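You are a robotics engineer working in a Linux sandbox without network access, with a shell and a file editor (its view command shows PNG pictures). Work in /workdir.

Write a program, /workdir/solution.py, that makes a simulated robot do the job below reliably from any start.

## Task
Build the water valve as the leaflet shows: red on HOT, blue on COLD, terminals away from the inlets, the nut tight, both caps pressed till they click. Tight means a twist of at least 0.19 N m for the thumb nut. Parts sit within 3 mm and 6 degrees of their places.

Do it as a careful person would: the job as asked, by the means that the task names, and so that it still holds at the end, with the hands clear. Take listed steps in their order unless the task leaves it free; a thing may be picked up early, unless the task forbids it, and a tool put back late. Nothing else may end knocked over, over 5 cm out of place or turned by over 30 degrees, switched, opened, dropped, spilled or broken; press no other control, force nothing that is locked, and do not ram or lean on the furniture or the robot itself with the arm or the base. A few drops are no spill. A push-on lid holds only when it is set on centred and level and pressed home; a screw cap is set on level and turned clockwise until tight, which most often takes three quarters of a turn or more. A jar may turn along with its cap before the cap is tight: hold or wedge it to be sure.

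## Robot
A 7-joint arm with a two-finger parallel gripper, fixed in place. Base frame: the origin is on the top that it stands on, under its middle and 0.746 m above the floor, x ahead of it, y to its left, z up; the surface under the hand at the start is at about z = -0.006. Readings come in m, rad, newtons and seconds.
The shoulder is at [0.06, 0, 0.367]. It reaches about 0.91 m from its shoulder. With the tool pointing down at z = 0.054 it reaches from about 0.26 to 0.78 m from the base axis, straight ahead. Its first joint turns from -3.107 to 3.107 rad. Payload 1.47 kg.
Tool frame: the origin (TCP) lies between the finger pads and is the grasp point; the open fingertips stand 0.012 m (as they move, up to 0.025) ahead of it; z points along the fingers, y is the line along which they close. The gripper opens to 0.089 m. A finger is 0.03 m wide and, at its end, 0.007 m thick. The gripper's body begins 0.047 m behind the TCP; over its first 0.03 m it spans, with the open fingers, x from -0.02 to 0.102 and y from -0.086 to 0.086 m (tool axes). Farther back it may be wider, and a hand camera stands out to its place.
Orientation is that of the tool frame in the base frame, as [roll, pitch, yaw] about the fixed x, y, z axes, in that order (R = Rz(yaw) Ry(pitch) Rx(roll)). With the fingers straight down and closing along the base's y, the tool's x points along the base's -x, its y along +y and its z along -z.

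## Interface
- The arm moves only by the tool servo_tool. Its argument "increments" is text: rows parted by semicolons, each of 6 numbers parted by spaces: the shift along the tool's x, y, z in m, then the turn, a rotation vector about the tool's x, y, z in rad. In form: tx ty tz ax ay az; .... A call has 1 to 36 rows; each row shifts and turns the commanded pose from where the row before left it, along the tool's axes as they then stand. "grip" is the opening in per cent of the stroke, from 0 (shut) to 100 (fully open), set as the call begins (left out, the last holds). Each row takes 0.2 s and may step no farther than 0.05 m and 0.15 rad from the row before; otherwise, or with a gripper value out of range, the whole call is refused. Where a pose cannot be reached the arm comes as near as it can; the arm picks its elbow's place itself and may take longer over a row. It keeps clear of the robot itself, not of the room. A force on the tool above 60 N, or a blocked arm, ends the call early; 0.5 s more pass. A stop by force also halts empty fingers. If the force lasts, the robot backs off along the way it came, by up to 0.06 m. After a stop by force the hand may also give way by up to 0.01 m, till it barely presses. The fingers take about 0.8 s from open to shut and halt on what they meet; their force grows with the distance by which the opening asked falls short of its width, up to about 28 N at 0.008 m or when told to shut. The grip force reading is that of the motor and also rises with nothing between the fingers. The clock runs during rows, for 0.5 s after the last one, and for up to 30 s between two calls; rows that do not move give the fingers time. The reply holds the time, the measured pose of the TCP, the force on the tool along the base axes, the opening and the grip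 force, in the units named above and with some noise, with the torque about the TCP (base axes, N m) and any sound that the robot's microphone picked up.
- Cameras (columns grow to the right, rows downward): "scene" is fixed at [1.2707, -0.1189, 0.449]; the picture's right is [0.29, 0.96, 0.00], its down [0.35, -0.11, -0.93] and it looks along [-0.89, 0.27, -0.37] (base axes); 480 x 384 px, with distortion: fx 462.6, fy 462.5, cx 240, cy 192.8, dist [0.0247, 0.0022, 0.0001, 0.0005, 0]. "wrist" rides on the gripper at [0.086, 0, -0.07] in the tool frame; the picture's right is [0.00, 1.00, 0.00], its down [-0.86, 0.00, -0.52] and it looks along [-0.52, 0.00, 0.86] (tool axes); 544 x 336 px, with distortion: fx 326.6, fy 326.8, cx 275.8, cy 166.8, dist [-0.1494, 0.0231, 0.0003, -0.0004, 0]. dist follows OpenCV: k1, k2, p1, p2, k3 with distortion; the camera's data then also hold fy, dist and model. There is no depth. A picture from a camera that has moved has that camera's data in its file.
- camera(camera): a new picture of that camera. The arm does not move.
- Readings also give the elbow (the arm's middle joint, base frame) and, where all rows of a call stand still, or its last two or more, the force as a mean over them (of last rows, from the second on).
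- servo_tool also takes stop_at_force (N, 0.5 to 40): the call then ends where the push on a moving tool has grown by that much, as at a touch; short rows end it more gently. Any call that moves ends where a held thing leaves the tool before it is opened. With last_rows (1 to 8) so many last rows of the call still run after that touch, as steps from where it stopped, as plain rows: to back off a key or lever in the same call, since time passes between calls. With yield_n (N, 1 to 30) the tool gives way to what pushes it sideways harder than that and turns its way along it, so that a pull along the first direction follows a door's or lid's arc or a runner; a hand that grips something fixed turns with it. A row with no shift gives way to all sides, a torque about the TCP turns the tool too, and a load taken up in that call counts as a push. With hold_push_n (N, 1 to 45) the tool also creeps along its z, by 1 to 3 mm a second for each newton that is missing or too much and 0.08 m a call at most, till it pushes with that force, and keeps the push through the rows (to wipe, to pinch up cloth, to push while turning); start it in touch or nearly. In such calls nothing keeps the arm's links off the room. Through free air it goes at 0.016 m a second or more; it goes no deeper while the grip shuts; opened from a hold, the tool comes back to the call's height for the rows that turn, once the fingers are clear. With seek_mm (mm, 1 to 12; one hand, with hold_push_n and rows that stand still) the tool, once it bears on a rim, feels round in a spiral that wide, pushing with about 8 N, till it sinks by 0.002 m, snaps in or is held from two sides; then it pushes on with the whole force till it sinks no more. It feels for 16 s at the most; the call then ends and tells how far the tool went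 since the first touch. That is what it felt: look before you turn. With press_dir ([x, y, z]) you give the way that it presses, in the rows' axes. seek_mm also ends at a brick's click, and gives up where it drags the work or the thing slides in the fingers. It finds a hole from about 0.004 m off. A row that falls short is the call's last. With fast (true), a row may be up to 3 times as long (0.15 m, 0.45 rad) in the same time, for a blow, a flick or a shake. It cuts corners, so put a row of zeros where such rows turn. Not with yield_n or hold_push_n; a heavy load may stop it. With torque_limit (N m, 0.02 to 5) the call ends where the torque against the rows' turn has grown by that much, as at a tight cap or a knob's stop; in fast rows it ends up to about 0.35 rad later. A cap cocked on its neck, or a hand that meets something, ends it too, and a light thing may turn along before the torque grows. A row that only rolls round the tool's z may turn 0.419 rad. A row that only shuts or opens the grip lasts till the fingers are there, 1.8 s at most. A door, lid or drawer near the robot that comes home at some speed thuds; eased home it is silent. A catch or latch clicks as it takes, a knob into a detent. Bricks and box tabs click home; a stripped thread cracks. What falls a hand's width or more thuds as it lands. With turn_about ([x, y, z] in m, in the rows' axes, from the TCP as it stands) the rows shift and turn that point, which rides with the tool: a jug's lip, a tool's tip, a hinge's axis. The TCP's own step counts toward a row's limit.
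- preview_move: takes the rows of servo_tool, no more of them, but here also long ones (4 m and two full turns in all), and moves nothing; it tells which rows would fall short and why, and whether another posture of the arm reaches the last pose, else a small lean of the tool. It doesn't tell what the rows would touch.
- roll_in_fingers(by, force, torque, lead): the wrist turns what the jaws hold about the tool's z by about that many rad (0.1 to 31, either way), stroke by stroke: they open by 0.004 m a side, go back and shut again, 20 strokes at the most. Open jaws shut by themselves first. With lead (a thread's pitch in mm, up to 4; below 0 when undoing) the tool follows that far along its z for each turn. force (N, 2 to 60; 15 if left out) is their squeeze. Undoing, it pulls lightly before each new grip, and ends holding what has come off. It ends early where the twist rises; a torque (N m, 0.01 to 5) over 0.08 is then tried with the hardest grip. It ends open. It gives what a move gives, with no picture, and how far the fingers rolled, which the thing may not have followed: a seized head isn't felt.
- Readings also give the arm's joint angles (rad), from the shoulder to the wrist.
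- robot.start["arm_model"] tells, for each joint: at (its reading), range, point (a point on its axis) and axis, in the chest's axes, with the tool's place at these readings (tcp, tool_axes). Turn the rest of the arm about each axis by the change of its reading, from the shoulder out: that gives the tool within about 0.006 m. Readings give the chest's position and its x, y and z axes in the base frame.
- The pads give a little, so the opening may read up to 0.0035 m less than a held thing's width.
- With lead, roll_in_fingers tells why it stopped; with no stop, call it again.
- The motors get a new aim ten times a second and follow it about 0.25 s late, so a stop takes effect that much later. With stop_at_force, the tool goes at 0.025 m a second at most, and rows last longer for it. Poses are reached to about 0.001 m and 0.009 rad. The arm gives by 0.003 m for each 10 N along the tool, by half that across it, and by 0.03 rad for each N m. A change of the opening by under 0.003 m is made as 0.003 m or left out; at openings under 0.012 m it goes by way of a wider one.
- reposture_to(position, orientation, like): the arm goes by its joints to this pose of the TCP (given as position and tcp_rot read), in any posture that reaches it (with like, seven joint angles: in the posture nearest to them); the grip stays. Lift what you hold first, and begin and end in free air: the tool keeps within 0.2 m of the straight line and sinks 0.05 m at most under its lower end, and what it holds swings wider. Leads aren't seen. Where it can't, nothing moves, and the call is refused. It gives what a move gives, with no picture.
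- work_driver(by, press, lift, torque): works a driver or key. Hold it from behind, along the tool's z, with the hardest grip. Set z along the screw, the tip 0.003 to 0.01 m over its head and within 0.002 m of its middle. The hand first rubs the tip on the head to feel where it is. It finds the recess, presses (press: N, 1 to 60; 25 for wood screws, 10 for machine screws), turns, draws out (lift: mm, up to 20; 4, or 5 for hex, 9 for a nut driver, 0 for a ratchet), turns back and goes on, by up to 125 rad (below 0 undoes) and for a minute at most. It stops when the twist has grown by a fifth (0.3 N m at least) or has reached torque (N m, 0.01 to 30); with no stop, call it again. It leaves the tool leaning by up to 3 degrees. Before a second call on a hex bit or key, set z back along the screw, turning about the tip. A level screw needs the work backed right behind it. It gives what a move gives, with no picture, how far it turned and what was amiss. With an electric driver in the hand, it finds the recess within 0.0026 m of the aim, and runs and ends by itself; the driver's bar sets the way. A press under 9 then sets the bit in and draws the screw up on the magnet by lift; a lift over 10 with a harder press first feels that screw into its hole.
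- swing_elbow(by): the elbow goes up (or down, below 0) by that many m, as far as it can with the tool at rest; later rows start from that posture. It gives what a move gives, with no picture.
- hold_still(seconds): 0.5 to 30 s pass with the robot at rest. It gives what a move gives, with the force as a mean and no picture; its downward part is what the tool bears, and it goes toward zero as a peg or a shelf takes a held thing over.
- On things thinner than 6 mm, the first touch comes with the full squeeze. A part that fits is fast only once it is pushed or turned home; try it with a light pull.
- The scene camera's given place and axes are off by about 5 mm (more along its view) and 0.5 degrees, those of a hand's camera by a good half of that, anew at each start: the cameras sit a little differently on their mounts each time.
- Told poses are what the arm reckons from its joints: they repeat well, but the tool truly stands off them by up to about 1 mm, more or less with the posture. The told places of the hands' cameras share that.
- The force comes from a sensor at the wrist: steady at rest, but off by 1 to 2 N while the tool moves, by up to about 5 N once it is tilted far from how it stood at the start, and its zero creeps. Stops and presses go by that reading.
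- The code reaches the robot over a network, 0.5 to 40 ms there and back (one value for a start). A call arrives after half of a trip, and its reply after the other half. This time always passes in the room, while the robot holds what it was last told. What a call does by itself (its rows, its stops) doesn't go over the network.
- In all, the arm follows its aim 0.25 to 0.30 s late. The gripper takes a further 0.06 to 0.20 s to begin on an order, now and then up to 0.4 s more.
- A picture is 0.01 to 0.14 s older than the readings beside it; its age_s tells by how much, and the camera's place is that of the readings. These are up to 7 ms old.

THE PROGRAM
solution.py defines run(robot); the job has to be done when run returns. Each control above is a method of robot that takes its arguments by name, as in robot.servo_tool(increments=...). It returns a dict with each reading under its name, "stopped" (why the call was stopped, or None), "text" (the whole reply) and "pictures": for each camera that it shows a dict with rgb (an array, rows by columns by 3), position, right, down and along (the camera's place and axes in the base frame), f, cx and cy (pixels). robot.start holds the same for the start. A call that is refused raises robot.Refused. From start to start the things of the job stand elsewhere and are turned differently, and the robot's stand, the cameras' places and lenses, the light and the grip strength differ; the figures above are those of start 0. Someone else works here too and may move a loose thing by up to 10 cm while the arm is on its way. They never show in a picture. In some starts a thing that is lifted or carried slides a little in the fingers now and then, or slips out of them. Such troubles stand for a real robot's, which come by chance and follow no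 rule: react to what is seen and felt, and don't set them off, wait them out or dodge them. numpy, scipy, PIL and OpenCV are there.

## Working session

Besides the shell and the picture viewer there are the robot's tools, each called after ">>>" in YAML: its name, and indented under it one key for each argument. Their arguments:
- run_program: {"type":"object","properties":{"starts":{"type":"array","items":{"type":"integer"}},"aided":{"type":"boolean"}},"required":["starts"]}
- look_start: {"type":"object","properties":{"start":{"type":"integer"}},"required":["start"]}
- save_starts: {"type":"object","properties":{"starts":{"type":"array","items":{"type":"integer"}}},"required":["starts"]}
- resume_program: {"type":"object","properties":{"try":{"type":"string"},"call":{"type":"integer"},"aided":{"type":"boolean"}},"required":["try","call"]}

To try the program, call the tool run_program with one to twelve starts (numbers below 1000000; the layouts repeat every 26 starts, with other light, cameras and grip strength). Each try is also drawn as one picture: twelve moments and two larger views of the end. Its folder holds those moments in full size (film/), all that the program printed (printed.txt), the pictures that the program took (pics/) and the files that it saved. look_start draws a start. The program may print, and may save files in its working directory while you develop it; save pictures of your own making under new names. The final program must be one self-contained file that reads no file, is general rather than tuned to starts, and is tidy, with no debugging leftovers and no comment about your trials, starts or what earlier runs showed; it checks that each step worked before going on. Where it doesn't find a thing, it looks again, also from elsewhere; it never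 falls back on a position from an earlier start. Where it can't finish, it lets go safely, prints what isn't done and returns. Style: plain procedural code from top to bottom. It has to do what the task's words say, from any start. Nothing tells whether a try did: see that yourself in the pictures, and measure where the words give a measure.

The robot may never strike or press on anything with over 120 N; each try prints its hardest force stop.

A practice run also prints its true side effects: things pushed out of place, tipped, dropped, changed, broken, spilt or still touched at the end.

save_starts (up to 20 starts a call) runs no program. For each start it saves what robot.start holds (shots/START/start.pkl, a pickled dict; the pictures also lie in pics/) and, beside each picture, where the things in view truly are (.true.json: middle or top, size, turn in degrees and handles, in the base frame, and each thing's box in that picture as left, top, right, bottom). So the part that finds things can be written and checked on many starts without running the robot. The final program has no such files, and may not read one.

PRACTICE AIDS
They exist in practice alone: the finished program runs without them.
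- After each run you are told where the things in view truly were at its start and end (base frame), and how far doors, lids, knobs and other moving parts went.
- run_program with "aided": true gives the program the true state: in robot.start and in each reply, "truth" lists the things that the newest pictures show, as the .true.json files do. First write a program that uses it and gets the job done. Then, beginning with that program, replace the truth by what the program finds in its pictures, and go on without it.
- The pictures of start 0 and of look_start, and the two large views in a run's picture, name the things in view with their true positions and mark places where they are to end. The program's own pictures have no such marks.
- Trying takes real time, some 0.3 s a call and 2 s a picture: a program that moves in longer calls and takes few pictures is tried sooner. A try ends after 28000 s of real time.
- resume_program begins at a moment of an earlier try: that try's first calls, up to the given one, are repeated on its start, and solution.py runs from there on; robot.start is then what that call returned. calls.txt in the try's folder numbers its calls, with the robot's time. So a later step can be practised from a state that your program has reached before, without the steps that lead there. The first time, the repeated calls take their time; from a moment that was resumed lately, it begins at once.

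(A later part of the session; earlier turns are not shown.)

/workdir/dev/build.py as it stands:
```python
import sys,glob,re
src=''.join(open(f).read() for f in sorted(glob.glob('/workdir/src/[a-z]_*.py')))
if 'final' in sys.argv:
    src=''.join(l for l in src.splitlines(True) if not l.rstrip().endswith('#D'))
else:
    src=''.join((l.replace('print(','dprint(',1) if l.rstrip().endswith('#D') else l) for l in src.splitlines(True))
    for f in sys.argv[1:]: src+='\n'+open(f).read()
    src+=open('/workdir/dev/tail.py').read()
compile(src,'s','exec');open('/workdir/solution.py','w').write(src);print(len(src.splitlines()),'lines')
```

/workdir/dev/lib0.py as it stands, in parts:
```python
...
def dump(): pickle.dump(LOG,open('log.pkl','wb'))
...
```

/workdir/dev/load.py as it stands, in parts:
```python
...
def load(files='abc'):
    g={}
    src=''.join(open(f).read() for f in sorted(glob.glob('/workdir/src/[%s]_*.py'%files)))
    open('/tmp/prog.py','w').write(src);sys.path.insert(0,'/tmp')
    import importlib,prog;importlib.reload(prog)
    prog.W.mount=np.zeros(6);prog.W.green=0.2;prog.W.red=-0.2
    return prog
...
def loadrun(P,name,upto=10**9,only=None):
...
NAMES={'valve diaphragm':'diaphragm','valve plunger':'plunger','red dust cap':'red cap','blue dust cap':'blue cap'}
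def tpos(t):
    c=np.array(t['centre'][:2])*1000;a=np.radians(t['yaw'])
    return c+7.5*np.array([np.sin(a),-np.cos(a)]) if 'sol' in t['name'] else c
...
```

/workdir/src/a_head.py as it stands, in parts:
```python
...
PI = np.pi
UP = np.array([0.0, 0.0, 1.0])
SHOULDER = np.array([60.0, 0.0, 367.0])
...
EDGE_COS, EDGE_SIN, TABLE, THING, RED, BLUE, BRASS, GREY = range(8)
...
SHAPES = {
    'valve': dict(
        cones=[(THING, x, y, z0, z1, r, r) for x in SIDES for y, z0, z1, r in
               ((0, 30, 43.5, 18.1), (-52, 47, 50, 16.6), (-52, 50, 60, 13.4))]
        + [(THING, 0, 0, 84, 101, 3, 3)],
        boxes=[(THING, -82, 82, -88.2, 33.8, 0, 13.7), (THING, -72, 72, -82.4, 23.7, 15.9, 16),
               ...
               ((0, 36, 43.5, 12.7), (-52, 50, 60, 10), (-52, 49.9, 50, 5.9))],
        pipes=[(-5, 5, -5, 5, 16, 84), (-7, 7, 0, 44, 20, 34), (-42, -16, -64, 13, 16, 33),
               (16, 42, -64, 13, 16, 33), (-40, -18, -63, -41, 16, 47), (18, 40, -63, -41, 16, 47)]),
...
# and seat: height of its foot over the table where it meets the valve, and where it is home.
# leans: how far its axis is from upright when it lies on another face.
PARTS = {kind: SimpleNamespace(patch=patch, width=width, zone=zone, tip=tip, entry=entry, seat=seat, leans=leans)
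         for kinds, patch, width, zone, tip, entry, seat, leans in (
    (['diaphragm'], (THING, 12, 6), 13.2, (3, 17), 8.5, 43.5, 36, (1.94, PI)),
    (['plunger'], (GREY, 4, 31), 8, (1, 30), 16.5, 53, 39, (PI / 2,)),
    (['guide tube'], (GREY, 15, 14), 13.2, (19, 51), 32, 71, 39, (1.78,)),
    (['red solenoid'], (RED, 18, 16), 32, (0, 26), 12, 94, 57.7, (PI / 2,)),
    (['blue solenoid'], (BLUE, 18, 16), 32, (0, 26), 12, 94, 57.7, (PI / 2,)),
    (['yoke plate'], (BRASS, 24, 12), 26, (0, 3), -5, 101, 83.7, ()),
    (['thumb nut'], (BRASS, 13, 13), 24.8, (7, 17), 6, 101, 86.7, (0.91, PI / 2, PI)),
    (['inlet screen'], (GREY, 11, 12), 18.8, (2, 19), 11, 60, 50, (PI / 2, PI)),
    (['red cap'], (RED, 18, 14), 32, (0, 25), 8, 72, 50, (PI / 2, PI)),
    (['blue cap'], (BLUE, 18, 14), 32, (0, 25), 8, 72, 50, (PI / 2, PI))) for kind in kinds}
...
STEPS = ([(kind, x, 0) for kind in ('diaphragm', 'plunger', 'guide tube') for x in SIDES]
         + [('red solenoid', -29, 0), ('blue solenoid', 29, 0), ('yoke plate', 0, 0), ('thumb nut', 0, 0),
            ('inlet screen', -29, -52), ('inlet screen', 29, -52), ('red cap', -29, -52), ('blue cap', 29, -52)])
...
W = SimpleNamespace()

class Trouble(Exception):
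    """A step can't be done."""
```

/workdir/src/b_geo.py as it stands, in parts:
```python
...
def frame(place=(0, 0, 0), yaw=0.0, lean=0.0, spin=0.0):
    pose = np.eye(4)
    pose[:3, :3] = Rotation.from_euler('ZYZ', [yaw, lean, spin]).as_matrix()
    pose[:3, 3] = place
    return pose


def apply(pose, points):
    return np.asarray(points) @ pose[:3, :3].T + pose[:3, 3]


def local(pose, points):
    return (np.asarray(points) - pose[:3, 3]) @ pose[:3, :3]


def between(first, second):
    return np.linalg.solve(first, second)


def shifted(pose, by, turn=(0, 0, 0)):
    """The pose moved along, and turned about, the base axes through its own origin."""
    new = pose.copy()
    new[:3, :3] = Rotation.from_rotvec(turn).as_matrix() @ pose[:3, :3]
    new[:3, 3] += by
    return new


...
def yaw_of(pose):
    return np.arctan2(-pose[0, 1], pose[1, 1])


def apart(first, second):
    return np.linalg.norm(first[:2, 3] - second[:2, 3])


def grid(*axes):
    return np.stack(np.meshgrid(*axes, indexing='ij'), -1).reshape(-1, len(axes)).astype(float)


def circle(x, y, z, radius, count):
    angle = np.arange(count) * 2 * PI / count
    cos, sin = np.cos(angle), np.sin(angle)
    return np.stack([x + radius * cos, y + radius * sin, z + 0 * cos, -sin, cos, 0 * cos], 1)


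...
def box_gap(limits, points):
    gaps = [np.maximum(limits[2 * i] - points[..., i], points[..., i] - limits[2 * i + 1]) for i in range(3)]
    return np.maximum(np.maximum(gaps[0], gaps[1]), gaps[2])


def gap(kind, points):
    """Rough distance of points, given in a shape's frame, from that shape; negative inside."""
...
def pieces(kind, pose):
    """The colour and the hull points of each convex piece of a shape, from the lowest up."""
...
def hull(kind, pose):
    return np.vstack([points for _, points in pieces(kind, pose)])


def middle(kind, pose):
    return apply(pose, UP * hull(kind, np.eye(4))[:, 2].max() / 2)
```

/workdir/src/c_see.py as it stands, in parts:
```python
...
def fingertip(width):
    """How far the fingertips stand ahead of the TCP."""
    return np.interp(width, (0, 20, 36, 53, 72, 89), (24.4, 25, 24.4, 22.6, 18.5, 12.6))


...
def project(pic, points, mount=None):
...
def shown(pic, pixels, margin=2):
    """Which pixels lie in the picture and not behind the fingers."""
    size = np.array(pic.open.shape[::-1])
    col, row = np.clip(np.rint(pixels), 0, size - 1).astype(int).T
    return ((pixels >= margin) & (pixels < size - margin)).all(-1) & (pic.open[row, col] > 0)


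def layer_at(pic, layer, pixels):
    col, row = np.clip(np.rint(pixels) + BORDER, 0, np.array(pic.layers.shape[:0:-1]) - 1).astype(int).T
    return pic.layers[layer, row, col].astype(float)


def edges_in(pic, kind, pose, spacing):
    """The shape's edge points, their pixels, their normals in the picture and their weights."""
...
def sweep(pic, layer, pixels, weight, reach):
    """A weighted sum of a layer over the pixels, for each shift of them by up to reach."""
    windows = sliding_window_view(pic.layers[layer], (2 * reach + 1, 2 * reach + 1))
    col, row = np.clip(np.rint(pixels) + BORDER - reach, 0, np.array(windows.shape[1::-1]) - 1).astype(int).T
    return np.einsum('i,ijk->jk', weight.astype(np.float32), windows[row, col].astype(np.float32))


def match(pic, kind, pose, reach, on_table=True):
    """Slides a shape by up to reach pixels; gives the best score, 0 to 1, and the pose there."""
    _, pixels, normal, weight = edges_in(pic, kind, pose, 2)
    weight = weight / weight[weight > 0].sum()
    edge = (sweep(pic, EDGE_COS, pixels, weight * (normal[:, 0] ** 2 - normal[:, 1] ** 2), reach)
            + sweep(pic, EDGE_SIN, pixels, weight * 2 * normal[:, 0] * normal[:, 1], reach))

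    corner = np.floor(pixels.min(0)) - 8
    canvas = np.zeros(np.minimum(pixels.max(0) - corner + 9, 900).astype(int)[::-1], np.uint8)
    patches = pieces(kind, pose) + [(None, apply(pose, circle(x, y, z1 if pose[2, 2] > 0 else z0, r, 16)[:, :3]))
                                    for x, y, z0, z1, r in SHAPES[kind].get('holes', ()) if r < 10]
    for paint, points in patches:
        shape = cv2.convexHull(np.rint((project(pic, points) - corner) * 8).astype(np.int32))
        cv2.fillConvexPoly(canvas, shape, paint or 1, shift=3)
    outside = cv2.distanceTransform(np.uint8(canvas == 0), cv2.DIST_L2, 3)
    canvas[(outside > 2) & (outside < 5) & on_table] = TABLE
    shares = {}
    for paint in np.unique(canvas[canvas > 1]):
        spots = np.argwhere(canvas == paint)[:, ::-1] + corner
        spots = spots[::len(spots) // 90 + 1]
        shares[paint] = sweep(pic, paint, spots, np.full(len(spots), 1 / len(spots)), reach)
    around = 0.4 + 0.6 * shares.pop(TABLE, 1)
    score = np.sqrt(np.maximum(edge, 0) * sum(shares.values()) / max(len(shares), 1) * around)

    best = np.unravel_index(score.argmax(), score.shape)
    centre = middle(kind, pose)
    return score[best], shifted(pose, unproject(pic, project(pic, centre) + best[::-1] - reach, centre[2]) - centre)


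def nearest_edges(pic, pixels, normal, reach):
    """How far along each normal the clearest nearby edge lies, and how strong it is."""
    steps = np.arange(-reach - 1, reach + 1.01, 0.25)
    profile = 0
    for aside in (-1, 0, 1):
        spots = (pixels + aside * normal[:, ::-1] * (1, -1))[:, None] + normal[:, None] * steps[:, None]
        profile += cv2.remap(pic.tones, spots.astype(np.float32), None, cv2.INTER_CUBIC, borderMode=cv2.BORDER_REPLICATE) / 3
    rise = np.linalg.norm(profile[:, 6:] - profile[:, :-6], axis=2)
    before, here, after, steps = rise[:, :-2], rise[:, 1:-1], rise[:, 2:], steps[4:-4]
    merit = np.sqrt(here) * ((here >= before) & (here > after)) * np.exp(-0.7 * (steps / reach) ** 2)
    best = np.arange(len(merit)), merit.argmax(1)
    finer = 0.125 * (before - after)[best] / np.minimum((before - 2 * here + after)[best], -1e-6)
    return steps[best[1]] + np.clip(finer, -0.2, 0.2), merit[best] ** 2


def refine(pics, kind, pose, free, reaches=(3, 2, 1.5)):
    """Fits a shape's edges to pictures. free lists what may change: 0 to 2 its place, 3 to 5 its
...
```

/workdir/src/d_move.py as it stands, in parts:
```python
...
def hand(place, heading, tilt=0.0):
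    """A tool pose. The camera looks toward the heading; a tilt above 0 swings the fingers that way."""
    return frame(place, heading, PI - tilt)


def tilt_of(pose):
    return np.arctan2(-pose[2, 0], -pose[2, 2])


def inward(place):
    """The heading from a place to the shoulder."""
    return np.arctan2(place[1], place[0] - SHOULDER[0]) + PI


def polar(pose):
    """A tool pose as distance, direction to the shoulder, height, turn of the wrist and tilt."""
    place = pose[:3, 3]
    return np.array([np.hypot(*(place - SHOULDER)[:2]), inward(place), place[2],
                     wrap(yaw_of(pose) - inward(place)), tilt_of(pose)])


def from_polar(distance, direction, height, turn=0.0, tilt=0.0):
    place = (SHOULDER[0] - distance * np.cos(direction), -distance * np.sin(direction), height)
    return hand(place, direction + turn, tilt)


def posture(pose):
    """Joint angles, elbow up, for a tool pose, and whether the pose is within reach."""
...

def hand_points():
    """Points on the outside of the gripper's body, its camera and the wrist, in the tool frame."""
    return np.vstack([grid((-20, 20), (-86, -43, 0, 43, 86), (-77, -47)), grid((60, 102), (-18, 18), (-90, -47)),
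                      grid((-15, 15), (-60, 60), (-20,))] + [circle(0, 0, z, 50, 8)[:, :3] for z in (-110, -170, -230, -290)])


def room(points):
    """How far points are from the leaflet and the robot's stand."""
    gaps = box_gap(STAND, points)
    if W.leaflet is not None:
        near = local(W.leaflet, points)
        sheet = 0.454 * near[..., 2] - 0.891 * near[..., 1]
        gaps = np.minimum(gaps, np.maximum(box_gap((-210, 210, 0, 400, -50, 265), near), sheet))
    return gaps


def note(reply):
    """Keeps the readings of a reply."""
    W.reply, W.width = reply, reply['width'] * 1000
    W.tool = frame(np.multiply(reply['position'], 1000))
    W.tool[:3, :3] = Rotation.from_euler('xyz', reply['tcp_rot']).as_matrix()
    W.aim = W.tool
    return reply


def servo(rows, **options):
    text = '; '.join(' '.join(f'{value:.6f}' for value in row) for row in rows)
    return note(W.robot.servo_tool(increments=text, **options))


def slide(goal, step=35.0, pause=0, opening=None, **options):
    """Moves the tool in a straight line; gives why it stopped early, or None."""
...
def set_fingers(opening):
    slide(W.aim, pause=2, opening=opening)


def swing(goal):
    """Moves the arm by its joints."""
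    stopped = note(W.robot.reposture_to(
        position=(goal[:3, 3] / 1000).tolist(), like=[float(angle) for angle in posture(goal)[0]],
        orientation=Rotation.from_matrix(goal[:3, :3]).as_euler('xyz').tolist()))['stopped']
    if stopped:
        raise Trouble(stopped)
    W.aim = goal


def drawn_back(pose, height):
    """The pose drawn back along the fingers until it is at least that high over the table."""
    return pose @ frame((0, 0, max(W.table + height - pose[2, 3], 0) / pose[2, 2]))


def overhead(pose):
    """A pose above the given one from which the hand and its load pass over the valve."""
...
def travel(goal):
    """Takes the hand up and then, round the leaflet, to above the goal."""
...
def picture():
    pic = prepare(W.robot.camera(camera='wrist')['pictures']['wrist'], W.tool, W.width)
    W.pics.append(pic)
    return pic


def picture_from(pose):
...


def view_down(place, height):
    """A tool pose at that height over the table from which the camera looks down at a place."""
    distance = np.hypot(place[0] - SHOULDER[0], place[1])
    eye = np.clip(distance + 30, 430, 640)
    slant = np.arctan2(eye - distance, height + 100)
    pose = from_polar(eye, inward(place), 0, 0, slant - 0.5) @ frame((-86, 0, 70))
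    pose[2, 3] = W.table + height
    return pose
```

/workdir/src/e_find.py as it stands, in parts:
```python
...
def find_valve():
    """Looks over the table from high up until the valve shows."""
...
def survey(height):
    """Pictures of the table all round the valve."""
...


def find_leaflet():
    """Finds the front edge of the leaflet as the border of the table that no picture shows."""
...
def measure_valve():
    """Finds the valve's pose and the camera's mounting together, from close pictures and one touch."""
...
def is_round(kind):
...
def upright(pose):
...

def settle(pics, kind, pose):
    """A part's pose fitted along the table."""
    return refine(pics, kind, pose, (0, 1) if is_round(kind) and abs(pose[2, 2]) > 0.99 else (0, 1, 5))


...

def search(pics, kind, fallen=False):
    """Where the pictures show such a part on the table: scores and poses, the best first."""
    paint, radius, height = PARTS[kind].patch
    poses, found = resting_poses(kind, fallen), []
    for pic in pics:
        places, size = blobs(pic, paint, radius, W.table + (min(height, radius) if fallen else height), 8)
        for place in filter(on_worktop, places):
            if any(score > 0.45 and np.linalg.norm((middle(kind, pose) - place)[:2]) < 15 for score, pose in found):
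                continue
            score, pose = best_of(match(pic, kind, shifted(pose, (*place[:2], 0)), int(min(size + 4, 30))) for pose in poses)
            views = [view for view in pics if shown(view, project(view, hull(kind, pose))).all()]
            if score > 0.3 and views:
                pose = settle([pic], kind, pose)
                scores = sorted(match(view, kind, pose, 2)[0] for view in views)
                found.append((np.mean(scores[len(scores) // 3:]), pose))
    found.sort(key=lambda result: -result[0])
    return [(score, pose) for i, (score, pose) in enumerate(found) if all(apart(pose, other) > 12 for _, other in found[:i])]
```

```bash
cd /workdir/src; python3 - <<'E'
import re
s=open('a_head.py').read()
s=s.replace('''class Trouble(Exception):
    """A step can't be done."""
''','''class Trouble(Exception):
    """A step can't be done."""


class Setback(Exception):
    """A step went wrong, but may be tried again."""
''').replace("pipes=[(-5, 5, -5, 5, 16, 84)","pipes=[(-4.6, 4.6, -4.6, 4.6, 16, 84)")
open('a_head.py','w').write(s)

s=open('b_geo.py').read()
s=s.replace('''def middle(kind, pose):''','''def skin(kind, pose):
    """Points all over the outside of a shape."""
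    shape = SHAPES[kind]
    points = [circle(x, y, z, radius, 24)[:, :3] for _, x, y, z0, z1, r0, r1 in shape.get('cones', ())
              for z, radius in np.linspace((z0, r0), (z1, r1), 3)]
    points += [grid(*(np.linspace(low, high, int((high - low) / 7) + 2) for low, high in np.reshape(box[-6:], (3, 2))))
               for box in shape.get('boxes', []) + shape.get('pipes', [])]
    return apply(pose, np.vstack(points))


def middle(kind, pose):''')
open('b_geo.py','w').write(s)

s=open('c_see.py').read()
s=s.replace('''def layer_at(pic, layer, pixels):''','''def without(pic, things):
    """The picture with these things, given as kinds and poses, left out."""
    rest = SimpleNamespace(**dict(vars(pic), open=pic.open.copy()))
    for kind, pose in things:
        for _, points in pieces(kind, pose):
            cv2.fillConvexPoly(rest.open, cv2.convexHull(np.rint(project(pic, points)).astype(np.int32)), 0)
    rest.open = cv2.erode(rest.open, np.ones((9, 9)))
    return rest


def layer_at(pic, layer, pixels):''')
open('c_see.py','w').write(s)

s=open('d_move.py').read()
a=s.index('def hand_points');b=s.index('def room')
s=s[:a]+'''def hand_boxes(width, opening):
    """Half of the gripper as boxes in the tool frame, with the room that a finger needs to open."""
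    tip, inner, outer = fingertip(width), width / 2, opening / 2
    return [(-15, 15, inner, outer + 7, tip - 15, tip), (-15, 15, inner, outer + 14, tip - 38, tip - 15),
            (-20, 20, 0, outer + 38, -47, tip - 38), (-22, 22, 0, 86, -200, -44), (20, 104, 0, 20, -200, -47)]


def hand_points():
    """Points on the outside of the gripper's body, its camera and the wrist, in the tool frame."""
    return np.vstack([grid((-20, 20), (-86, -43, 0, 43, 86), (-77, -47)), grid((60, 102), (-18, 18), (-90, -47)),
                      grid((-15, 15), (-60, 60), (-20,))] + [circle(0, 0, z, 50, 8)[:, :3] for z in (-110, -170, -230, -290)])


'''+s[b:]
s=s.replace('''    W.aim = W.tool
    return reply
''','''    W.aim = W.tool
    if W.held and (W.width < W.held.width - 5 or 'left the tool' in (reply['stopped'] or '')):
        lost, W.held = W.held, None
        W.loose.append(SimpleNamespace(kind=lost.kind, pose=frame((*W.tool[:2, 3], W.table)), score=1.0, lead=0.0))
        raise Setback('it slipped out of the fingers')
    return reply
''')
s=s.replace('''    stopped = note(W.robot.reposture_to(
        position=(goal[:3, 3] / 1000).tolist(), like=[float(angle) for angle in posture(goal)[0]],
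        orientation=Rotation.from_matrix(goal[:3, :3]).as_euler('xyz').tolist()))['stopped']
    if stopped:
        raise Trouble(stopped)
    W.aim = goal
''','''    try:
        stopped = note(W.robot.reposture_to(
            position=(goal[:3, 3] / 1000).tolist(), like=[float(angle) for angle in posture(goal)[0]],
            orientation=Rotation.from_matrix(goal[:3, :3]).as_euler('xyz').tolist()))['stopped']
    except W.robot.Refused:
        stopped = any(slide(from_polar(*where)) for where in np.linspace(polar(W.aim), polar(goal), 5)[1:])
    if stopped:
        raise Setback('the arm was stopped on its way')
    if np.linalg.norm(W.tool[:3, 3] - goal[:3, 3]) < 15:
        W.aim = goal
''')
a=s.index('def view_down')
s=s[:a]+'''def view_down(place, height, aside=0.0):
    """A tool pose, at least that high over the table, from which the camera looks down at a place."""
    distance = np.hypot(place[0] - SHOULDER[0], place[1])
    eye = np.clip(distance + 30, 330 + 0.3 * height, 790 - 0.45 * height)
    slant = np.arctan2(eye - distance, height + 100)
    pose = from_polar(eye, inward(place), 0, 0, slant - 0.5) @ frame((-86, aside, 70))
    pose[2, 3] = W.table + height
    if height < 330 and not (posture(pose)[1] and room(apply(pose, hand_points())).min() > 20):
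        return view_down(place, height + 15, 0.8 * aside)
    return pose


'''
open('d_move.py','w').write(s.rstrip('\n')+'\n\n')

s=open('e_find.py').read()
s=s.replace('''def settle(pics, kind, pose):
    """A part's pose fitted along the table."""
    return refine(pics, kind, pose, (0, 1) if is_round(kind) and abs(pose[2, 2]) > 0.99 else (0, 1, 5))
''','''def settle(pics, kind, pose, free=(0, 1)):
    """A part's pose fitted to pictures, with its turn on the table where that shows."""
    return refine(pics, kind, pose, free if is_round(kind) and abs(pose[2, 2]) > 0.99 else (*free, 5))
''')
s=s.replace("views = [view for view in pics if shown(view, project(view, hull(kind, pose))).all()]","views = [view for view in pics if in_view(view, kind, pose)]")
s=s.replace('''def search(pics''','''def in_view(pic, kind, pose):
    return shown(pic, project(pic, hull(kind, pose))).all()


def search(pics''')
s=s.replace("pose = settle([pic], kind, pose)\n                scores","pose = settle(views, kind, settle([pic], kind, pose))\n                scores")
s=s.rstrip('\n')+'''


def overlap(part, other):
    return gap(part.kind, local(part.pose, skin(other.kind, other.pose))).min() < -1 or apart(part.pose, other.pose) < 8


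def take_stock(pics, sought=None):
    """Brings the list of loose parts up to date. A part's lead is how much better it fits the
    pictures than anything else in its place. The sought kind is also looked for on other faces."""
    kinds = sorted({kind for kind, _, _ in STEPS[len(W.fitted):]})
    found = [SimpleNamespace(kind=kind, pose=pose, score=score - 0.04 * fallen)
             for kind in kinds for fallen in range(1 + (kind == sought)) for score, pose in search(pics, kind, fallen)
             if score > 0.3]
    for part in found:
        rivals = [other for other in found if other is not part and apart(part.pose, other.pose) < 70]
        part.lead = part.score - max((other.score for other in rivals if overlap(part, other) or overlap(other, part)), default=0)
    W.loose = found + [part for part in W.loose if sum(in_view(pic, part.kind, part.pose) for pic in pics) < 2]
    return found


def promise(part):
    return part.score + 2 * min(part.lead, 0)


def locate(kind):
    """Finds a loose part of that kind and measures it from close by; gives it and the pictures."""
    heights = [230, 300, 180]
    for _ in range(16):
        hunch = max((part for part in W.loose if part.kind == kind), key=promise, default=None)
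        if hunch is None or promise(hunch) < 0.25:
            if not heights:
                break
            take_stock(survey(heights.pop(0)), kind)
            continue
        W.loose = [part for part in W.loose if part is not hunch]
        pics = [picture_from(view_down(middle(kind, hunch.pose), 135, aside)) for aside in (-45, 45)]
        seen = [part for part in take_stock(pics, kind) if part.kind == kind and apart(part.pose, hunch.pose) < 45]
        print('locate', kind, hunch.pose[:2, 3].round(), round(float(promise(hunch)), 2), [(p.pose[:3, 3].round(1), round(p.pose[2, 2], 1), round(float(p.score), 2), round(float(p.lead), 2)) for p in seen])  #D
        part = max(seen, key=promise, default=None)
        W.loose = [other for other in W.loose if not any(other is same for same in seen)]
        if part and part.lead > 0 and part.score > 0.45:
            part.pose = settle(pics, kind, part.pose, (0, 1, 2))
            W.loose.append(part)
            return part, pics
    raise Trouble('it was not found')

'''
open('e_find.py','w').write(s)
E
cat > f_pick.py <<'E'

# ---------------------------------------------------------------- taking parts

def surroundings(place, skip=None):
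    """Points on the valve and on the known parts near a place."""
    things = [('valve', W.valve)] + W.fitted + [(part.kind, part.pose) for part in W.loose
                                                if part is not skip and part.lead > 0 and part.score > 0.45]
    points = np.vstack([skin(*thing) for thing in things])
    return points[np.linalg.norm((points - place)[:, :2], axis=1) < 60 + 2 * (points[:, 2] - W.table)]


def clutter(pics, place):
    """Points near a place where the pictures show something that isn't known."""
    points = grid(np.arange(-120, 121, 4), np.arange(-120, 121, 4), (4, 12, 20, 30)) + (*place[:2], W.table)
    known = [('valve', W.valve)] + W.fitted + [(part.kind, part.pose) for part in W.loose if part.lead > 0 and part.score > 0.45]
    free, taken = room(points) < 15, np.zeros(len(points), bool)
    for pic in pics:
        pixels = project(pic, points)
        bare = layer_at(pic, TABLE, pixels) > 0.3
        free |= bare & shown(pic, pixels)
        taken |= ~bare & shown(without(pic, known), pixels)
    return points[taken & ~free]


def hand_gaps(tool, width, opening, points):
    """How far each point is from the gripper."""
    near = local(tool, points)
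    near[:, 1] = abs(near[:, 1])
    return np.min([box_gap(box, near) for box in hand_boxes(width, opening)], axis=0)


def crowding(tool, width, opening, points):
    """The cost of a tool pose: it grows as things come near, and is huge where it can't be taken."""
    corners = np.vstack([grid(box[:2], (-box[3], box[3]), box[5:]) for box in hand_boxes(width, opening)])
    corners = apply(tool, np.vstack([corners, hand_points()]))
    height = corners[:, 2] - W.table
    if not posture(tool)[1] or height[:4].min() < 0 or height[4:].min() < 6:
        return 1000
    least = min(hand_gaps(tool, width, opening, points).min(initial=99), room(corners).min() / 2 - 2)
    return 0.4 * max(6 - least, 0) + 4 * max(1 - least, 0) + 0.2 * abs(polar(tool)[3])


def placements(kind, seat, grip, points):
    """The cost and the tool pose for each way of seating a part that is held so."""
    if kind == 'yoke plate':
        tools = [seat @ frame(yaw=yaw) @ grip for yaw in (0, PI)]
        return [(abs(polar(tool)[3]) / 5, tool) for tool in tools]
    yaws = np.arange(4) * PI / 2 - yaw_of(grip) if is_round(kind) else [0]
    width = PARTS[kind].width
    points = points[points[:, 2] > seat[2, 3] + PARTS[kind].tip]
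    return [(crowding(tool, width, width + 5, points), tool) for tool in (seat @ frame(yaw=yaw) @ grip for yaw in yaws)]


def cheapest(choices):
    return min(choices, key=lambda choice: choice[0])


def upright_grasps(part, seat, points):
    """The cost, the tool pose and the opening for each way of taking a standing part, and the tilt
    at which it must be set down to be taken anew, or None where it can be fitted as it is held."""
    spec, at_valve = PARTS[part.kind], surroundings(seat[:3, 3], part)
    turns, offsets, tip = np.arange(36) * PI / 18, (0, -5, 5, -9, 9), spec.tip
    if part.kind == 'yoke plate':
        on_rest = part.pose[2, 3] > W.table + 6
        turns, offsets, tip = (0, PI), (-38.5, 38.5) if on_rest else (0, -38.5, 38.5), tip if on_rest else 0.8
    for turn, tilt, offset in grid(turns, (0, -0.15, -0.3, -0.45, -0.6, -0.75, -0.9, 0.15, 0.3, 0.45, 0.6), offsets):
        dip = 0 if part.kind == 'yoke plate' else 15 * abs(np.sin(tilt)) + offset * np.sin(tilt)
        place = part.pose[:3, 3] + UP * (max(tip, spec.zone[0] + 1.5 + dip) if dip else tip)
        tool = hand(place, yaw_of(part.pose) + turn, tilt)
        tool = (shifted(tool, offset * part.pose[:3, 0]) if part.kind == 'yoke plate' else tool @ frame((offset, 0, 0)))
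        tool = tool @ frame((0, 0, -fingertip(spec.width)))
        cost, opening = cheapest((crowding(tool, spec.width, spec.width + play, points) + extra, spec.width + play)
                                 for play, extra in ((13, 0), (7, 0.8)))
        if cost < 1000:
            cost += 3 * abs(tilt) + 0.08 * abs(offset)
            if part.kind == 'yoke plate' or tilt == 0 and not (offset and part.kind == 'thumb nut'):
                yield cost + cheapest(placements(part.kind, seat, between(part.pose, tool), at_valve))[0], tool, opening, None
            if part.kind != 'yoke plate':
                yield cost + 7, tool, opening, tilt


def fallen_grasps(part, points):
    """The same for a part that lies on another face; the change of tilt stands it up."""
    spec = PARTS[part.kind]
    axis = part.pose[:3, 2]
    lean = np.arccos(np.clip(axis[2], -1, 1))
    headings = np.arange(12) * PI / 6 if lean > 3 else np.arctan2(axis[1], axis[0]) + np.array([0, PI])
    heights = np.linspace(spec.zone[0] + 3, spec.zone[1] - 3, 3)
    for heading, tilt, height, offset in grid(headings, (0, -0.3, -0.6, -0.8, -1, 0.3, 0.45, 0.6), heights, (0, -7, 7, -11, 11)):
        tool = hand(apply(part.pose, height * UP), heading, tilt) @ frame((offset, 0, 0))
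        depth = min((tool[2, 3] - 15 * abs(np.sin(tilt)) - hull(part.kind, part.pose)[:, 2].min() - 1.2) / np.cos(tilt), 9)
        tool = tool @ frame((0, 0, depth - fingertip(spec.width)))
        cost = crowding(tool, spec.width, spec.width + 11, points) + 0.3 * (9 - depth) + 0.05 * abs(offset)
        if depth < 1 or cost >= 1000:
            continue
        yield cost + 12 + 3 * abs(tilt), tool, spec.width + 11, tilt
        for new_tilt in (0, -0.3, -0.6, -0.8, -1, 0.3, 0.45, 0.6):
            stood = lowered(part.kind, between(part.pose, tool), from_polar(550, PI, 0, 0, new_tilt))
            left = np.arccos(np.clip((stood @ between(tool, part.pose))[2, 2], -1, 1))
            if crowding(shifted(stood, -UP), spec.width, spec.width + 11, points[:0]) < 1000:
                if left < spec.steady or lean > 3 and left < 1.9:
                    yield cost + 6 * (left - PI / 2 * (lean > 3)) + abs(tilt) + abs(new_tilt), tool, spec.width + 11, new_tilt


def choose_grasp(part, seat, pics):
    """The best way to take a part: tool pose, opening and the tilt for setting it down, if any."""
    width = PARTS[part.kind].width
    points, unknown, own = surroundings(part.pose[:3, 3], part), clutter(pics, part.pose[:3, 3]), skin(part.kind, part.pose)
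    best = (60, None)
    grasps = upright_grasps(part, seat, points) if upright(part.pose) else fallen_grasps(part, points)
    for cost, tool, opening, new_tilt in sorted(grasps, key=lambda grasp: grasp[0]):
        if cost < best[0]:
            jutting = own[abs(local(tool, own)[:, 1]) > width / 2 + 0.3]
            cost += 8 * max(1.5 - hand_gaps(tool, width - 6, opening, jutting).min(initial=99), 0)
            cost += min(0.15 * (hand_gaps(tool, width, opening, unknown) < 3).sum(), 15)
            best = cheapest([best, (cost, (tool, opening, new_tilt))])
    if best[1] is None:
        raise Trouble('the fingers can not get at it')
    print('grasp', round(best[0], 1), 'polar', polar(best[1][0]), 'grip', between(best[1][0], part.pose)[:3, 3], 'yaw', round(yaw_of(between(part.pose, best[1][0])), 2), best[1][1:], len(unknown))  #D
    return best[1]


def still_there(part):
    """Takes a picture and checks that the part stands where it was measured."""
    pic = picture()
    score = likeness(pic, part.kind, part.pose)
    print('  there', round(float(score), 2))  #D
    if score < 0.2:
        raise Setback('it is no longer where it was seen')
    return pic


def take(part, tool, opening, pics):
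    """Grips a part, measures where it sits in the fingers, and lifts it."""
    top = hull(part.kind, part.pose)[:, 2].max() - W.table
    ready = drawn_back(tool, top + 42 + 15 * abs(np.sin(tilt_of(tool))))
    travel(ready)
    slide(drawn_back(ready, 100), opening=opening + 16)
    stopped = slide(ready, step=5, stop_at_force=5)
    pics = pics + [still_there(part)]
    set_fingers(opening)
    stopped = stopped or slide(tool, step=4, stop_at_force=4)
    if stopped and W.tool[2, 3] > tool[2, 3] + 3:
        raise Setback('the fingers met something on the way down')
    if stopped:
        slide(shifted(W.aim, 0.8 * UP))
    pose = settle(pics + [still_there(part)], part.kind, part.pose, (0, 1, 2))
    set_fingers(0)
    if not -4 < W.width - PARTS[part.kind].width < 2:
        width = W.width
        set_fingers(max(opening, width + 8))
        raise Setback(f'the fingers shut to {width:.0f} mm')
    centred = shifted(pose, -local(W.tool, middle(part.kind, pose))[1] * W.tool[:3, 1])
    gripped = settle([picture()], part.kind, centred)
    print('  held', between(W.tool, part.pose)[:3, 3], between(W.tool, pose)[:3, 3], between(W.tool, gripped)[:3, 3], np.round([yaw_of(between(part.pose, p)) for p in (pose, gripped)], 3), round(W.width, 1))  #D
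    W.loose = [other for other in W.loose if other is not part and not overlap(part, other)]
    W.held = SimpleNamespace(kind=part.kind, width=W.width, grip=between(gripped, W.tool))
    lift = max(height for height in (8, 20, 40, 60) if height == 8 or posture(shifted(W.aim, height * UP))[1])
    slide(shifted(W.aim, lift * UP), step=10)


def lowered(kind, grip, tool):
    """The tool pose at which the held part just touches the table."""
    return shifted(tool, (W.table - hull(kind, tool @ np.linalg.inv(grip))[:, 2].min()) * UP)


def free_spot(pics):
    """A bare place on the table, in easy reach and as far from everything as can be."""
    cells = grid(np.arange(100, 900, 5), np.arange(-500, 600, 5), (W.table,))
    bare = np.zeros(len(cells), bool)
    for pic in pics:
        pixels = project(pic, cells)
        bare = np.where(shown(pic, pixels), layer_at(pic, TABLE, pixels) > 0.3, bare)
    bare = cv2.morphologyEx(np.uint8(bare).reshape(160, 220), cv2.MORPH_CLOSE, np.ones((2, 2)))
    space = 5 * cv2.distanceTransform(bare, cv2.DIST_L2, 3).ravel()
    for part in W.loose:
        space = np.minimum(space, np.linalg.norm((cells - part.pose[:3, 3])[:, :2], axis=1) - 15)
    space = np.minimum(space, np.minimum(room(cells), gap('valve', local(W.valve, cells))) - 40)
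    return cells[np.argmax(np.minimum(space, 120) - 0.3 * abs(np.linalg.norm((cells - SHOULDER)[:, :2], axis=1) - 500))]


def let_go(play=7):
    width, W.held = W.width, None
    set_fingers(width + play)


def set_down(tilt):
    """Sets the held part on a free place, turned so that it is easy to take again."""
    held = W.held
    spot = free_spot(W.overview)
    points, ways = surroundings(spot), []
    for turn in np.arange(-6, 7) * PI / 12:
        tool = lowered(held.kind, held.grip, hand(spot, inward(spot) + turn, tilt))
        pose = tool @ np.linalg.inv(held.grip)
        askew = 0 if upright(pose) else abs(np.sin(np.arctan2(pose[1, 2], pose[0, 2]) - inward(spot)))
        ways.append((crowding(tool, held.width, held.width + 14, points) + askew, tool))
    tool = cheapest(ways)[1]
    print('set down', spot.round(), polar(tool))  #D
    travel(shifted(tool, 70 * UP))
    slide(shifted(tool, 60 * UP))
    slide(shifted(tool, 10 * UP), step=5, stop_at_force=4) or slide(shifted(tool, -4 * UP), step=1, stop_at_force=2.5)
    pose = W.tool @ np.linalg.inv(held.grip)
    slide(shifted(W.aim, 0.3 * UP))
    W.loose.append(SimpleNamespace(kind=held.kind, pose=pose, score=1.0, lead=0.0))
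    let_go(16)
    slide(W.aim @ frame((0, 0, -45)), step=12)


def fetch(kind, seat):
    """Ends with a part of that kind held so that it can be fitted."""
    for _ in range(7):
        part, pics = locate(kind)
        tool, opening, new_tilt = choose_grasp(part, seat, pics)
        take(part, tool, opening, pics)
        if new_tilt is None:
            return
        set_down(new_tilt)
    raise Trouble('it could not be stood up')

E
cat > g_fit.py <<'E'

# ---------------------------------------------------------------- fitting parts

def press(force, rows=3, **options):
    """Pushes straight down with that force; gives what was heard."""
    down = (-W.aim[2, :3]).tolist()
    return servo([np.zeros(6)] * rows, hold_push_n=force, press_dir=down, **options).get('heard') or ''


def line_up(seat):
    """Carries the held part to just above its place; gives the tool pose at which it is home."""
    held, spec = W.held, PARTS[W.held.kind]
    home = cheapest(placements(held.kind, seat, held.grip, surroundings(seat[:3, 3])))[1]
    above = shifted(home, (spec.entry - spec.seat + 14) * UP)
    travel(above)
    slide(above, step=20, pause=1)
    pic = picture()
    carried = W.tool @ np.linalg.inv(held.grip)
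    valve = refine([without(pic, W.fitted + [(held.kind, carried)])], 'valve', W.valve, (0, 1, 2))
    error = valve[:3, 3] - W.valve[:3, 3] + W.aim[:3, 3] - W.tool[:3, 3]
    print('  line up', polar(home), 'valve', valve[:3, 3] - W.valve[:3, 3], 'servo', W.aim[:3, 3] - W.tool[:3, 3], 'sag', np.array([likeness(pic, held.kind, shifted(carried, -sag * UP)) for sag in range(7)]))  #D
    return shifted(home, np.clip(error, -2.5, 2.5))


def lower_in(home):
    """Lowers the held part until it bears, feeling for the hole where it bears too soon."""
    kind, spec = W.held.kind, PARTS[W.held.kind]
    depth = spec.entry - spec.seat
    enough = {'yoke plate': 12, 'thumb nut': 9, 'red cap': 9, 'blue cap': 9}.get(kind, 1.5)
    spots = np.vstack([np.zeros((1, 6)), circle(0, 0, 0, 0.6, 6), circle(0, 0, 0, 1.2, 12)])[:, :3]
    for spot in spots if kind == 'yoke plate' else spots[:1]:
        slide(shifted(home, spot + (depth + 7) * UP), step=5, stop_at_force=3)
        slide(shifted(home, spot - 3 * UP), step=2, stop_at_force=3)
        print('  in', W.tool[:3, 3] - home[:3, 3], W.reply['contact_force'], W.reply.get('heard'))  #D
        if W.tool[2, 3] - home[2, 3] < enough:
            return
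        if kind == 'yoke plate':
            slide(shifted(W.aim, 3 * UP))
    if kind != 'yoke plate':
        press(8, seek_mm=2.5)
        print('  seek', W.tool[:3, 3] - home[:3, 3], W.reply['contact_force'], W.reply['stopped'], W.reply.get('heard'))  #D
    if W.tool[2, 3] - home[2, 3] > enough + 5:
        raise Setback('it did not go in')


def tighten():
    """Turns the thumb nut down until the twist is there."""
    for _ in range(7):
        W.held = None
        reply = note(W.robot.roll_in_fingers(by=31, force=25, torque=0.26, lead=1.0))
        print('  roll', local(W.valve, W.tool[:3, 3]), reply['fingers rolled'], reply['stopped'], reply.get('heard'), reply['joint angles'])  #D
        if 'torque' in (reply['stopped'] or ''):
            return
    raise Trouble('it did not get tight')


def click_home(home):
    """Presses a cap until it clicks: first in the fingers, then from above with them shut."""
    heard = (W.reply.get('heard') or '') + press(20, seek_mm=1.5)
    print('  press', W.tool[:3, 3] - home[:3, 3], W.reply['contact_force'], W.reply['stopped'], heard)  #D
    top = W.tool @ np.linalg.inv(W.held.grip)
    let_go()
    if 'snap' not in heard:
        slide(shifted(W.aim, 32 * UP))
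        top = hand(apply(top, (25.6 + fingertip(0)) * UP), yaw_of(W.aim))
        slide(shifted(top, 12 * UP), opening=0, pause=4)
        slide(shifted(top, -12 * UP), step=2, stop_at_force=5)
        heard = (W.reply.get('heard') or '') + press(45, rows=12)
        print('  top', W.tool[:3, 3] - top[:3, 3], W.reply['contact_force'], W.reply['stopped'], heard)  #D
    if 'snap' not in heard:
        raise Trouble('it did not click')


def fit(kind, seat):
    """Puts the held part in its place, lets go and checks that it sits there."""
    home = line_up(seat)
    lower_in(home)
    if kind == 'thumb nut':
        tighten()
    elif kind.endswith('cap'):
        click_home(home)
    else:
        let_go(5)
    slide(shifted(W.aim, 50 * UP), step=12)
    slide(shifted(W.aim, 10 * UP), opening=70, pause=3)
    pic = picture()
    print('  seated', round(float(likeness(pic, kind, seat)), 2), between(seat, settle([pic], kind, seat, (0, 1, 2)))[:3, 3])  #D
    W.fitted.append((kind, seat))


def recover():
    """Gets the hand clear and empty after a setback."""
    slide(drawn_back(W.aim @ frame((0, 0, -20)), 100), step=12)
    if W.held:
        set_down(tilt_of(W.aim))


def do_step(kind, seat):
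    for attempt in range(10):
        try:
            if attempt:
                recover()
            fetch(kind, seat)
            return fit(kind, seat)
        except Setback as why:
            print(f'{kind}: {why}; trying again')
            print('SETBACK', why)  #D
    raise Trouble('it went wrong too often')

E
cat > z_run.py <<'E'

def run(robot):
    vars(W).update(robot=robot, mount=np.zeros(6), table=-6.0, green=0.2, red=-0.2, pics=[], leaflet=None,
                   held=None, loose=[], fitted=[])
    note(robot.start)
    try:
        slide(shifted(W.aim, max(390 - W.aim[2, 3], 0) * UP), opening=89)
        find_valve()
        W.overview = survey(335)
        find_leaflet()
        measure_valve()
        find_leaflet()
        take_stock(W.pics)
        for kind, x, y in STEPS:
            do_step(kind, W.valve @ frame((x, y, PARTS[kind].seat)))
        print('The valve is built.')
    except (Trouble, Setback) as why:
        print(f'Stopped: {why}. Not fitted:', ', '.join(kind for kind, _, _ in STEPS[len(W.fitted):]))
    recover()
    slide(overhead(W.aim))
E
python3 - <<'E'
s=open('a_head.py').read()
s=s.replace("leans: how far its axis is from upright when it lies on another face.","leans: how far its axis is from upright when it lies on another face. steady: the lean from which\n# it still falls back on its foot.")
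s=s.replace("PARTS = {kind: SimpleNamespace(patch=patch, width=width, zone=zone, tip=tip, entry=entry, seat=seat, leans=leans)\n         for kinds, patch, width, zone, tip, entry, seat, leans in (","PARTS = {kind: SimpleNamespace(**dict(zip('patch width zone tip entry seat leans steady'.split(), row)))\n         for kinds, *row in (")
for a,b in (("(1.94, PI))","0.7"),("39, (PI / 2,))","0.1"),("(1.78,))","0.3"),("57.7, (PI / 2,))","0.45"),("83.7, ())","0"),("(0.91, PI / 2, PI))","0.3"),("60, 50, (PI / 2, PI))","0.35"),("72, 50, (PI / 2, PI))","0.45")):
    s=s.replace(a,a[:-1]+', '+b+')')
open('a_head.py','w').write(s)
s=open('c_see.py').read()
s=s.replace('''def nearest_edges(''','''def likeness(pic, kind, pose):
    """How well, from 0 to 1, the edges of a shape that the fingers may partly hide show in their place."""
    _, pixels, normal, weight = edges_in(pic, kind, pose, 2)
    weight = 1.0 * (weight > 0) * shown(pic, pixels)
    return edge_sweep(pic, pixels, normal, weight / max(weight.sum(), 1), 2).max()


def nearest_edges(''')
s=s.replace('''    weight = weight / weight[weight > 0].sum()
    edge = (sweep(pic, EDGE_COS, pixels, weight * (normal[:, 0] ** 2 - normal[:, 1] ** 2), reach)
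            + sweep(pic, EDGE_SIN, pixels, weight * 2 * normal[:, 0] * normal[:, 1], reach))
''','''    edge = edge_sweep(pic, pixels, normal, weight / weight[weight > 0].sum(), reach)
''')
s=s.replace('''def match(pic''','''def edge_sweep(pic, pixels, normal, weight, reach):
    return (sweep(pic, EDGE_COS, pixels, weight * (normal[:, 0] ** 2 - normal[:, 1] ** 2), reach)
            + sweep(pic, EDGE_SIN, pixels, weight * 2 * normal[:, 0] * normal[:, 1], reach))


def match(pic''')
open('c_see.py','w').write(s)
E
cd ../dev; python3 build.py; grep -n "PARTS = " -A14 ../solution.py
```

```text
1186 lines
60:PARTS = {kind: SimpleNamespace(**dict(zip('patch width zone tip entry seat leans steady'.split(), row)))
61-         for kinds, *row in (
62-    (['diaphragm'], (THING, 12, 6), 13.2, (3, 17), 8.5, 43.5, 36, (1.94, PI), 0.7),
63-    (['plunger'], (GREY, 4, 31), 8, (1, 30), 16.5, 53, 39, (PI / 2,), 0.1),
64-    (['guide tube'], (GREY, 15, 14), 13.2, (19, 51), 32, 71, 39, (1.78,), 0.3),
65-    (['red solenoid'], (RED, 18, 16), 32, (0, 26), 12, 94, 57.7, (PI / 2,), 0.45),
66-    (['blue solenoid'], (BLUE, 18, 16), 32, (0, 26), 12, 94, 57.7, (PI / 2,), 0.45),
67-    (['yoke plate'], (BRASS, 24, 12), 26, (0, 3), -5, 101, 83.7, (), 0),
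68-    (['thumb nut'], (BRASS, 13, 13), 24.8, (7, 17), 6, 101, 86.7, (0.91, PI / 2, PI), 0.3),
69-    (['inlet screen'], (GREY, 11, 12), 18.8, (2, 19), 11, 60, 50, (PI / 2, PI), 0.35),
70-    (['red cap'], (RED, 18, 14), 32, (0, 25), 8, 72, 50, (PI / 2, PI), 0.45),
71-    (['blue cap'], (BLUE, 18, 14), 32, (0, 25), 8, 72, 50, (PI / 2, PI), 0.45)) for kind in kinds}
72-
73-# The leaflet's steps: the part and its place on the valve.
74-STEPS = ([(kind, x, 0) for kind in ('diaphragm', 'plunger', 'guide tube') for x in SIDES]
```

```bash
cd /workdir/dev; cat > tg.py <<'E'
from load import *
from multiprocessing import Pool
import io,contextlib,os
P=load('abcdefg');W=P.W;cv2.setNumThreads(1)
def f(d):
    r=d.split('/')[-1]
    pics,tr=loadrun(P,r);W.valve,W.mount=pickle.load(open(d+'/cal.pkl','rb'));W.table=W.valve[2,3]
    W.held=None;W.loose=[];W.fitted=[];out=[];t0=time.time()
    with contextlib.redirect_stdout(io.StringIO()):
        if os.path.exists(d+'/stock.pkl') and 'new' not in sys.argv: W.leaflet,W.loose=pickle.load(open(d+'/stock.pkl','rb'))
        else:
            P.find_leaflet();P.take_stock(pics);pickle.dump((W.leaflet,W.loose),open(d+'/stock.pkl','wb'))
    t1=time.time()
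    out.append('spot %s'%P.local(W.valve,P.free_spot(pics[1:9]))[:2].round())
    for kind,x,y in P.STEPS:
        seat=W.valve@P.frame((x,y,P.PARTS[kind].seat))
        h=max((p for p in W.loose if p.kind==kind),key=P.promise,default=None)
        if h is None: out.append(kind+' NONE');W.fitted.append((kind,seat));continue
        t=min((t for t in tr if t['name']!='plate rest'),key=lambda t:np.linalg.norm(tpos(t)-h.pose[:2,3]));e=np.linalg.norm(tpos(t)-h.pose[:2,3])
        if NAMES.get(t['name'],t['name'])!=kind or e>5: out.append('%s WRONG %s %.0f p%.2f'%(kind,t['name'],e,P.promise(h)))
        else:
            v=[p for p in pics if P.in_view(p,kind,h.pose)]
            b=io.StringIO()
            try:
                with contextlib.redirect_stdout(b): tool,op,nt=P.choose_grasp(h,seat,v)
                c=float(b.getvalue().split()[1])
                if c>(5 if 'sol' in kind or 'yoke' in kind else 3) or 'all' in sys.argv: out.append('%s c%.1f r%d t%.2f o%d %s'%(kind,c,P.polar(h.pose)[0],P.tilt_of(tool),op-P.PARTS[kind].width,'' if nt is None else 'STAGE')+(b.getvalue() if 'all' in sys.argv else ''))
            except P.Trouble as e: out.append(kind+' NOGRASP %s %s'%(P.polar(h.pose)[0],P.local(W.valve,h.pose[:3,3])))
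        W.loose=[p for p in W.loose if p is not h and not P.overlap(h,p)];W.fitted.append((kind,seat))
    print(r[9:],'%d %d'%(t1-t0,time.time()-t1),'; '.join(out),flush=True)
if __name__=='__main__':
    with Pool(2) as p: p.map(f,sorted(glob.glob('/workdir/runs/'+sys.argv[1])),1)
E
OMP_NUM_THREADS=1 python3 tg.py 012_start108 all
```

```text
108 40 21 spot [  15. -290.]; diaphragm c0.5 r349 t0.00 o13 grasp 0.5 polar [344.99   3.58  26.3   -0.09   0.  ] grip [ 5.   0.  33.3] yaw -2.79 (26.2, None) 458
; diaphragm c0.5 r390 t0.00 o13 grasp 0.5 polar [395.45   3.76  26.3    0.08   0.  ] grip [-5.  -0.  33.3] yaw -2.44 (26.2, None) 539
; plunger c0.1 r575 t0.00 o13 grasp 0.1 polar [575.66   3.29  34.14   0.02   0.  ] grip [ 0.    0.   41.14] yaw -2.97 (21, None) 21
; plunger WRONG blue solenoid 337 p0.51; guide tube c0.1 r549 t0.00 o13 grasp 0.1 polar [549.53   3.62  49.8    0.05   0.  ] grip [ 0.  -0.  56.8] yaw -2.62 (26.2, None) 151
; guide tube c0.1 r390 t0.00 o13 grasp 0.1 polar [390.49   3.07  49.8    0.08   0.  ] grip [ 0.  -0.  56.8] yaw 3.14 (26.2, None) 0
; red solenoid c2.4 r684 t0.00 o13 grasp 2.4 polar [676.54   3.33  29.55  -0.49   0.  ] grip [ 9.    0.   36.55] yaw -2.27 (45, None) 35
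; blue solenoid c10.1 r786 t-0.75 o13 STAGEgrasp 10.1 polar [771.55   3.35  22.69   0.88  -0.75] grip [-3.17  0.   37.62] yaw -2.27 (45, np.float64(-0.75)) 340
; yoke plate c3.4 r682 t0.00 o13 grasp 3.4 polar [650.03   3.48  24.77  -0.6    0.  ] grip [38.5   0.   19.77] yaw -0.0 (39, None) 470
; thumb nut c0.1 r658 t0.00 o12 grasp 0.1 polar [658.31   3.09  23.82   0.06   0.  ] grip [ 0.   -0.   30.82] yaw 3.14 (37.8, None) 0
; inlet screen c1.3 r457 t0.00 o13 grasp 1.3 polar [459.68   3.62  28.96   1.27   0.  ] grip [-9.   -0.   35.96] yaw -1.4 (31.8, None) 271
; inlet screen c0.3 r291 t0.00 o13 grasp 0.3 polar [291.62   3.45  28.96   0.04   0.  ] grip [ 0.    0.   35.96] yaw -2.79 (31.8, None) 571
; red cap c8.8 r812 t-0.60 o13 STAGEgrasp 8.8 polar [798.2    3.17  23.23  -0.03  -0.6 ] grip [-5.63 -0.   32.78] yaw 3.14 (45, np.float64(-0.6)) 32
; blue cap c1.7 r533 t0.00 o13 grasp 1.7 polar [533.8    3.06  25.55   0.08   0.  ] grip [ 0.   -0.   32.55] yaw 3.14 (45, None) 27
```

```bash
cd /workdir/dev; (OMP_NUM_THREADS=1 nohup python3 tg.py '01[123]_*' > /tmp/tg.txt 2>&1 &) ; sleep 1; echo ok
```

```text
ok
```

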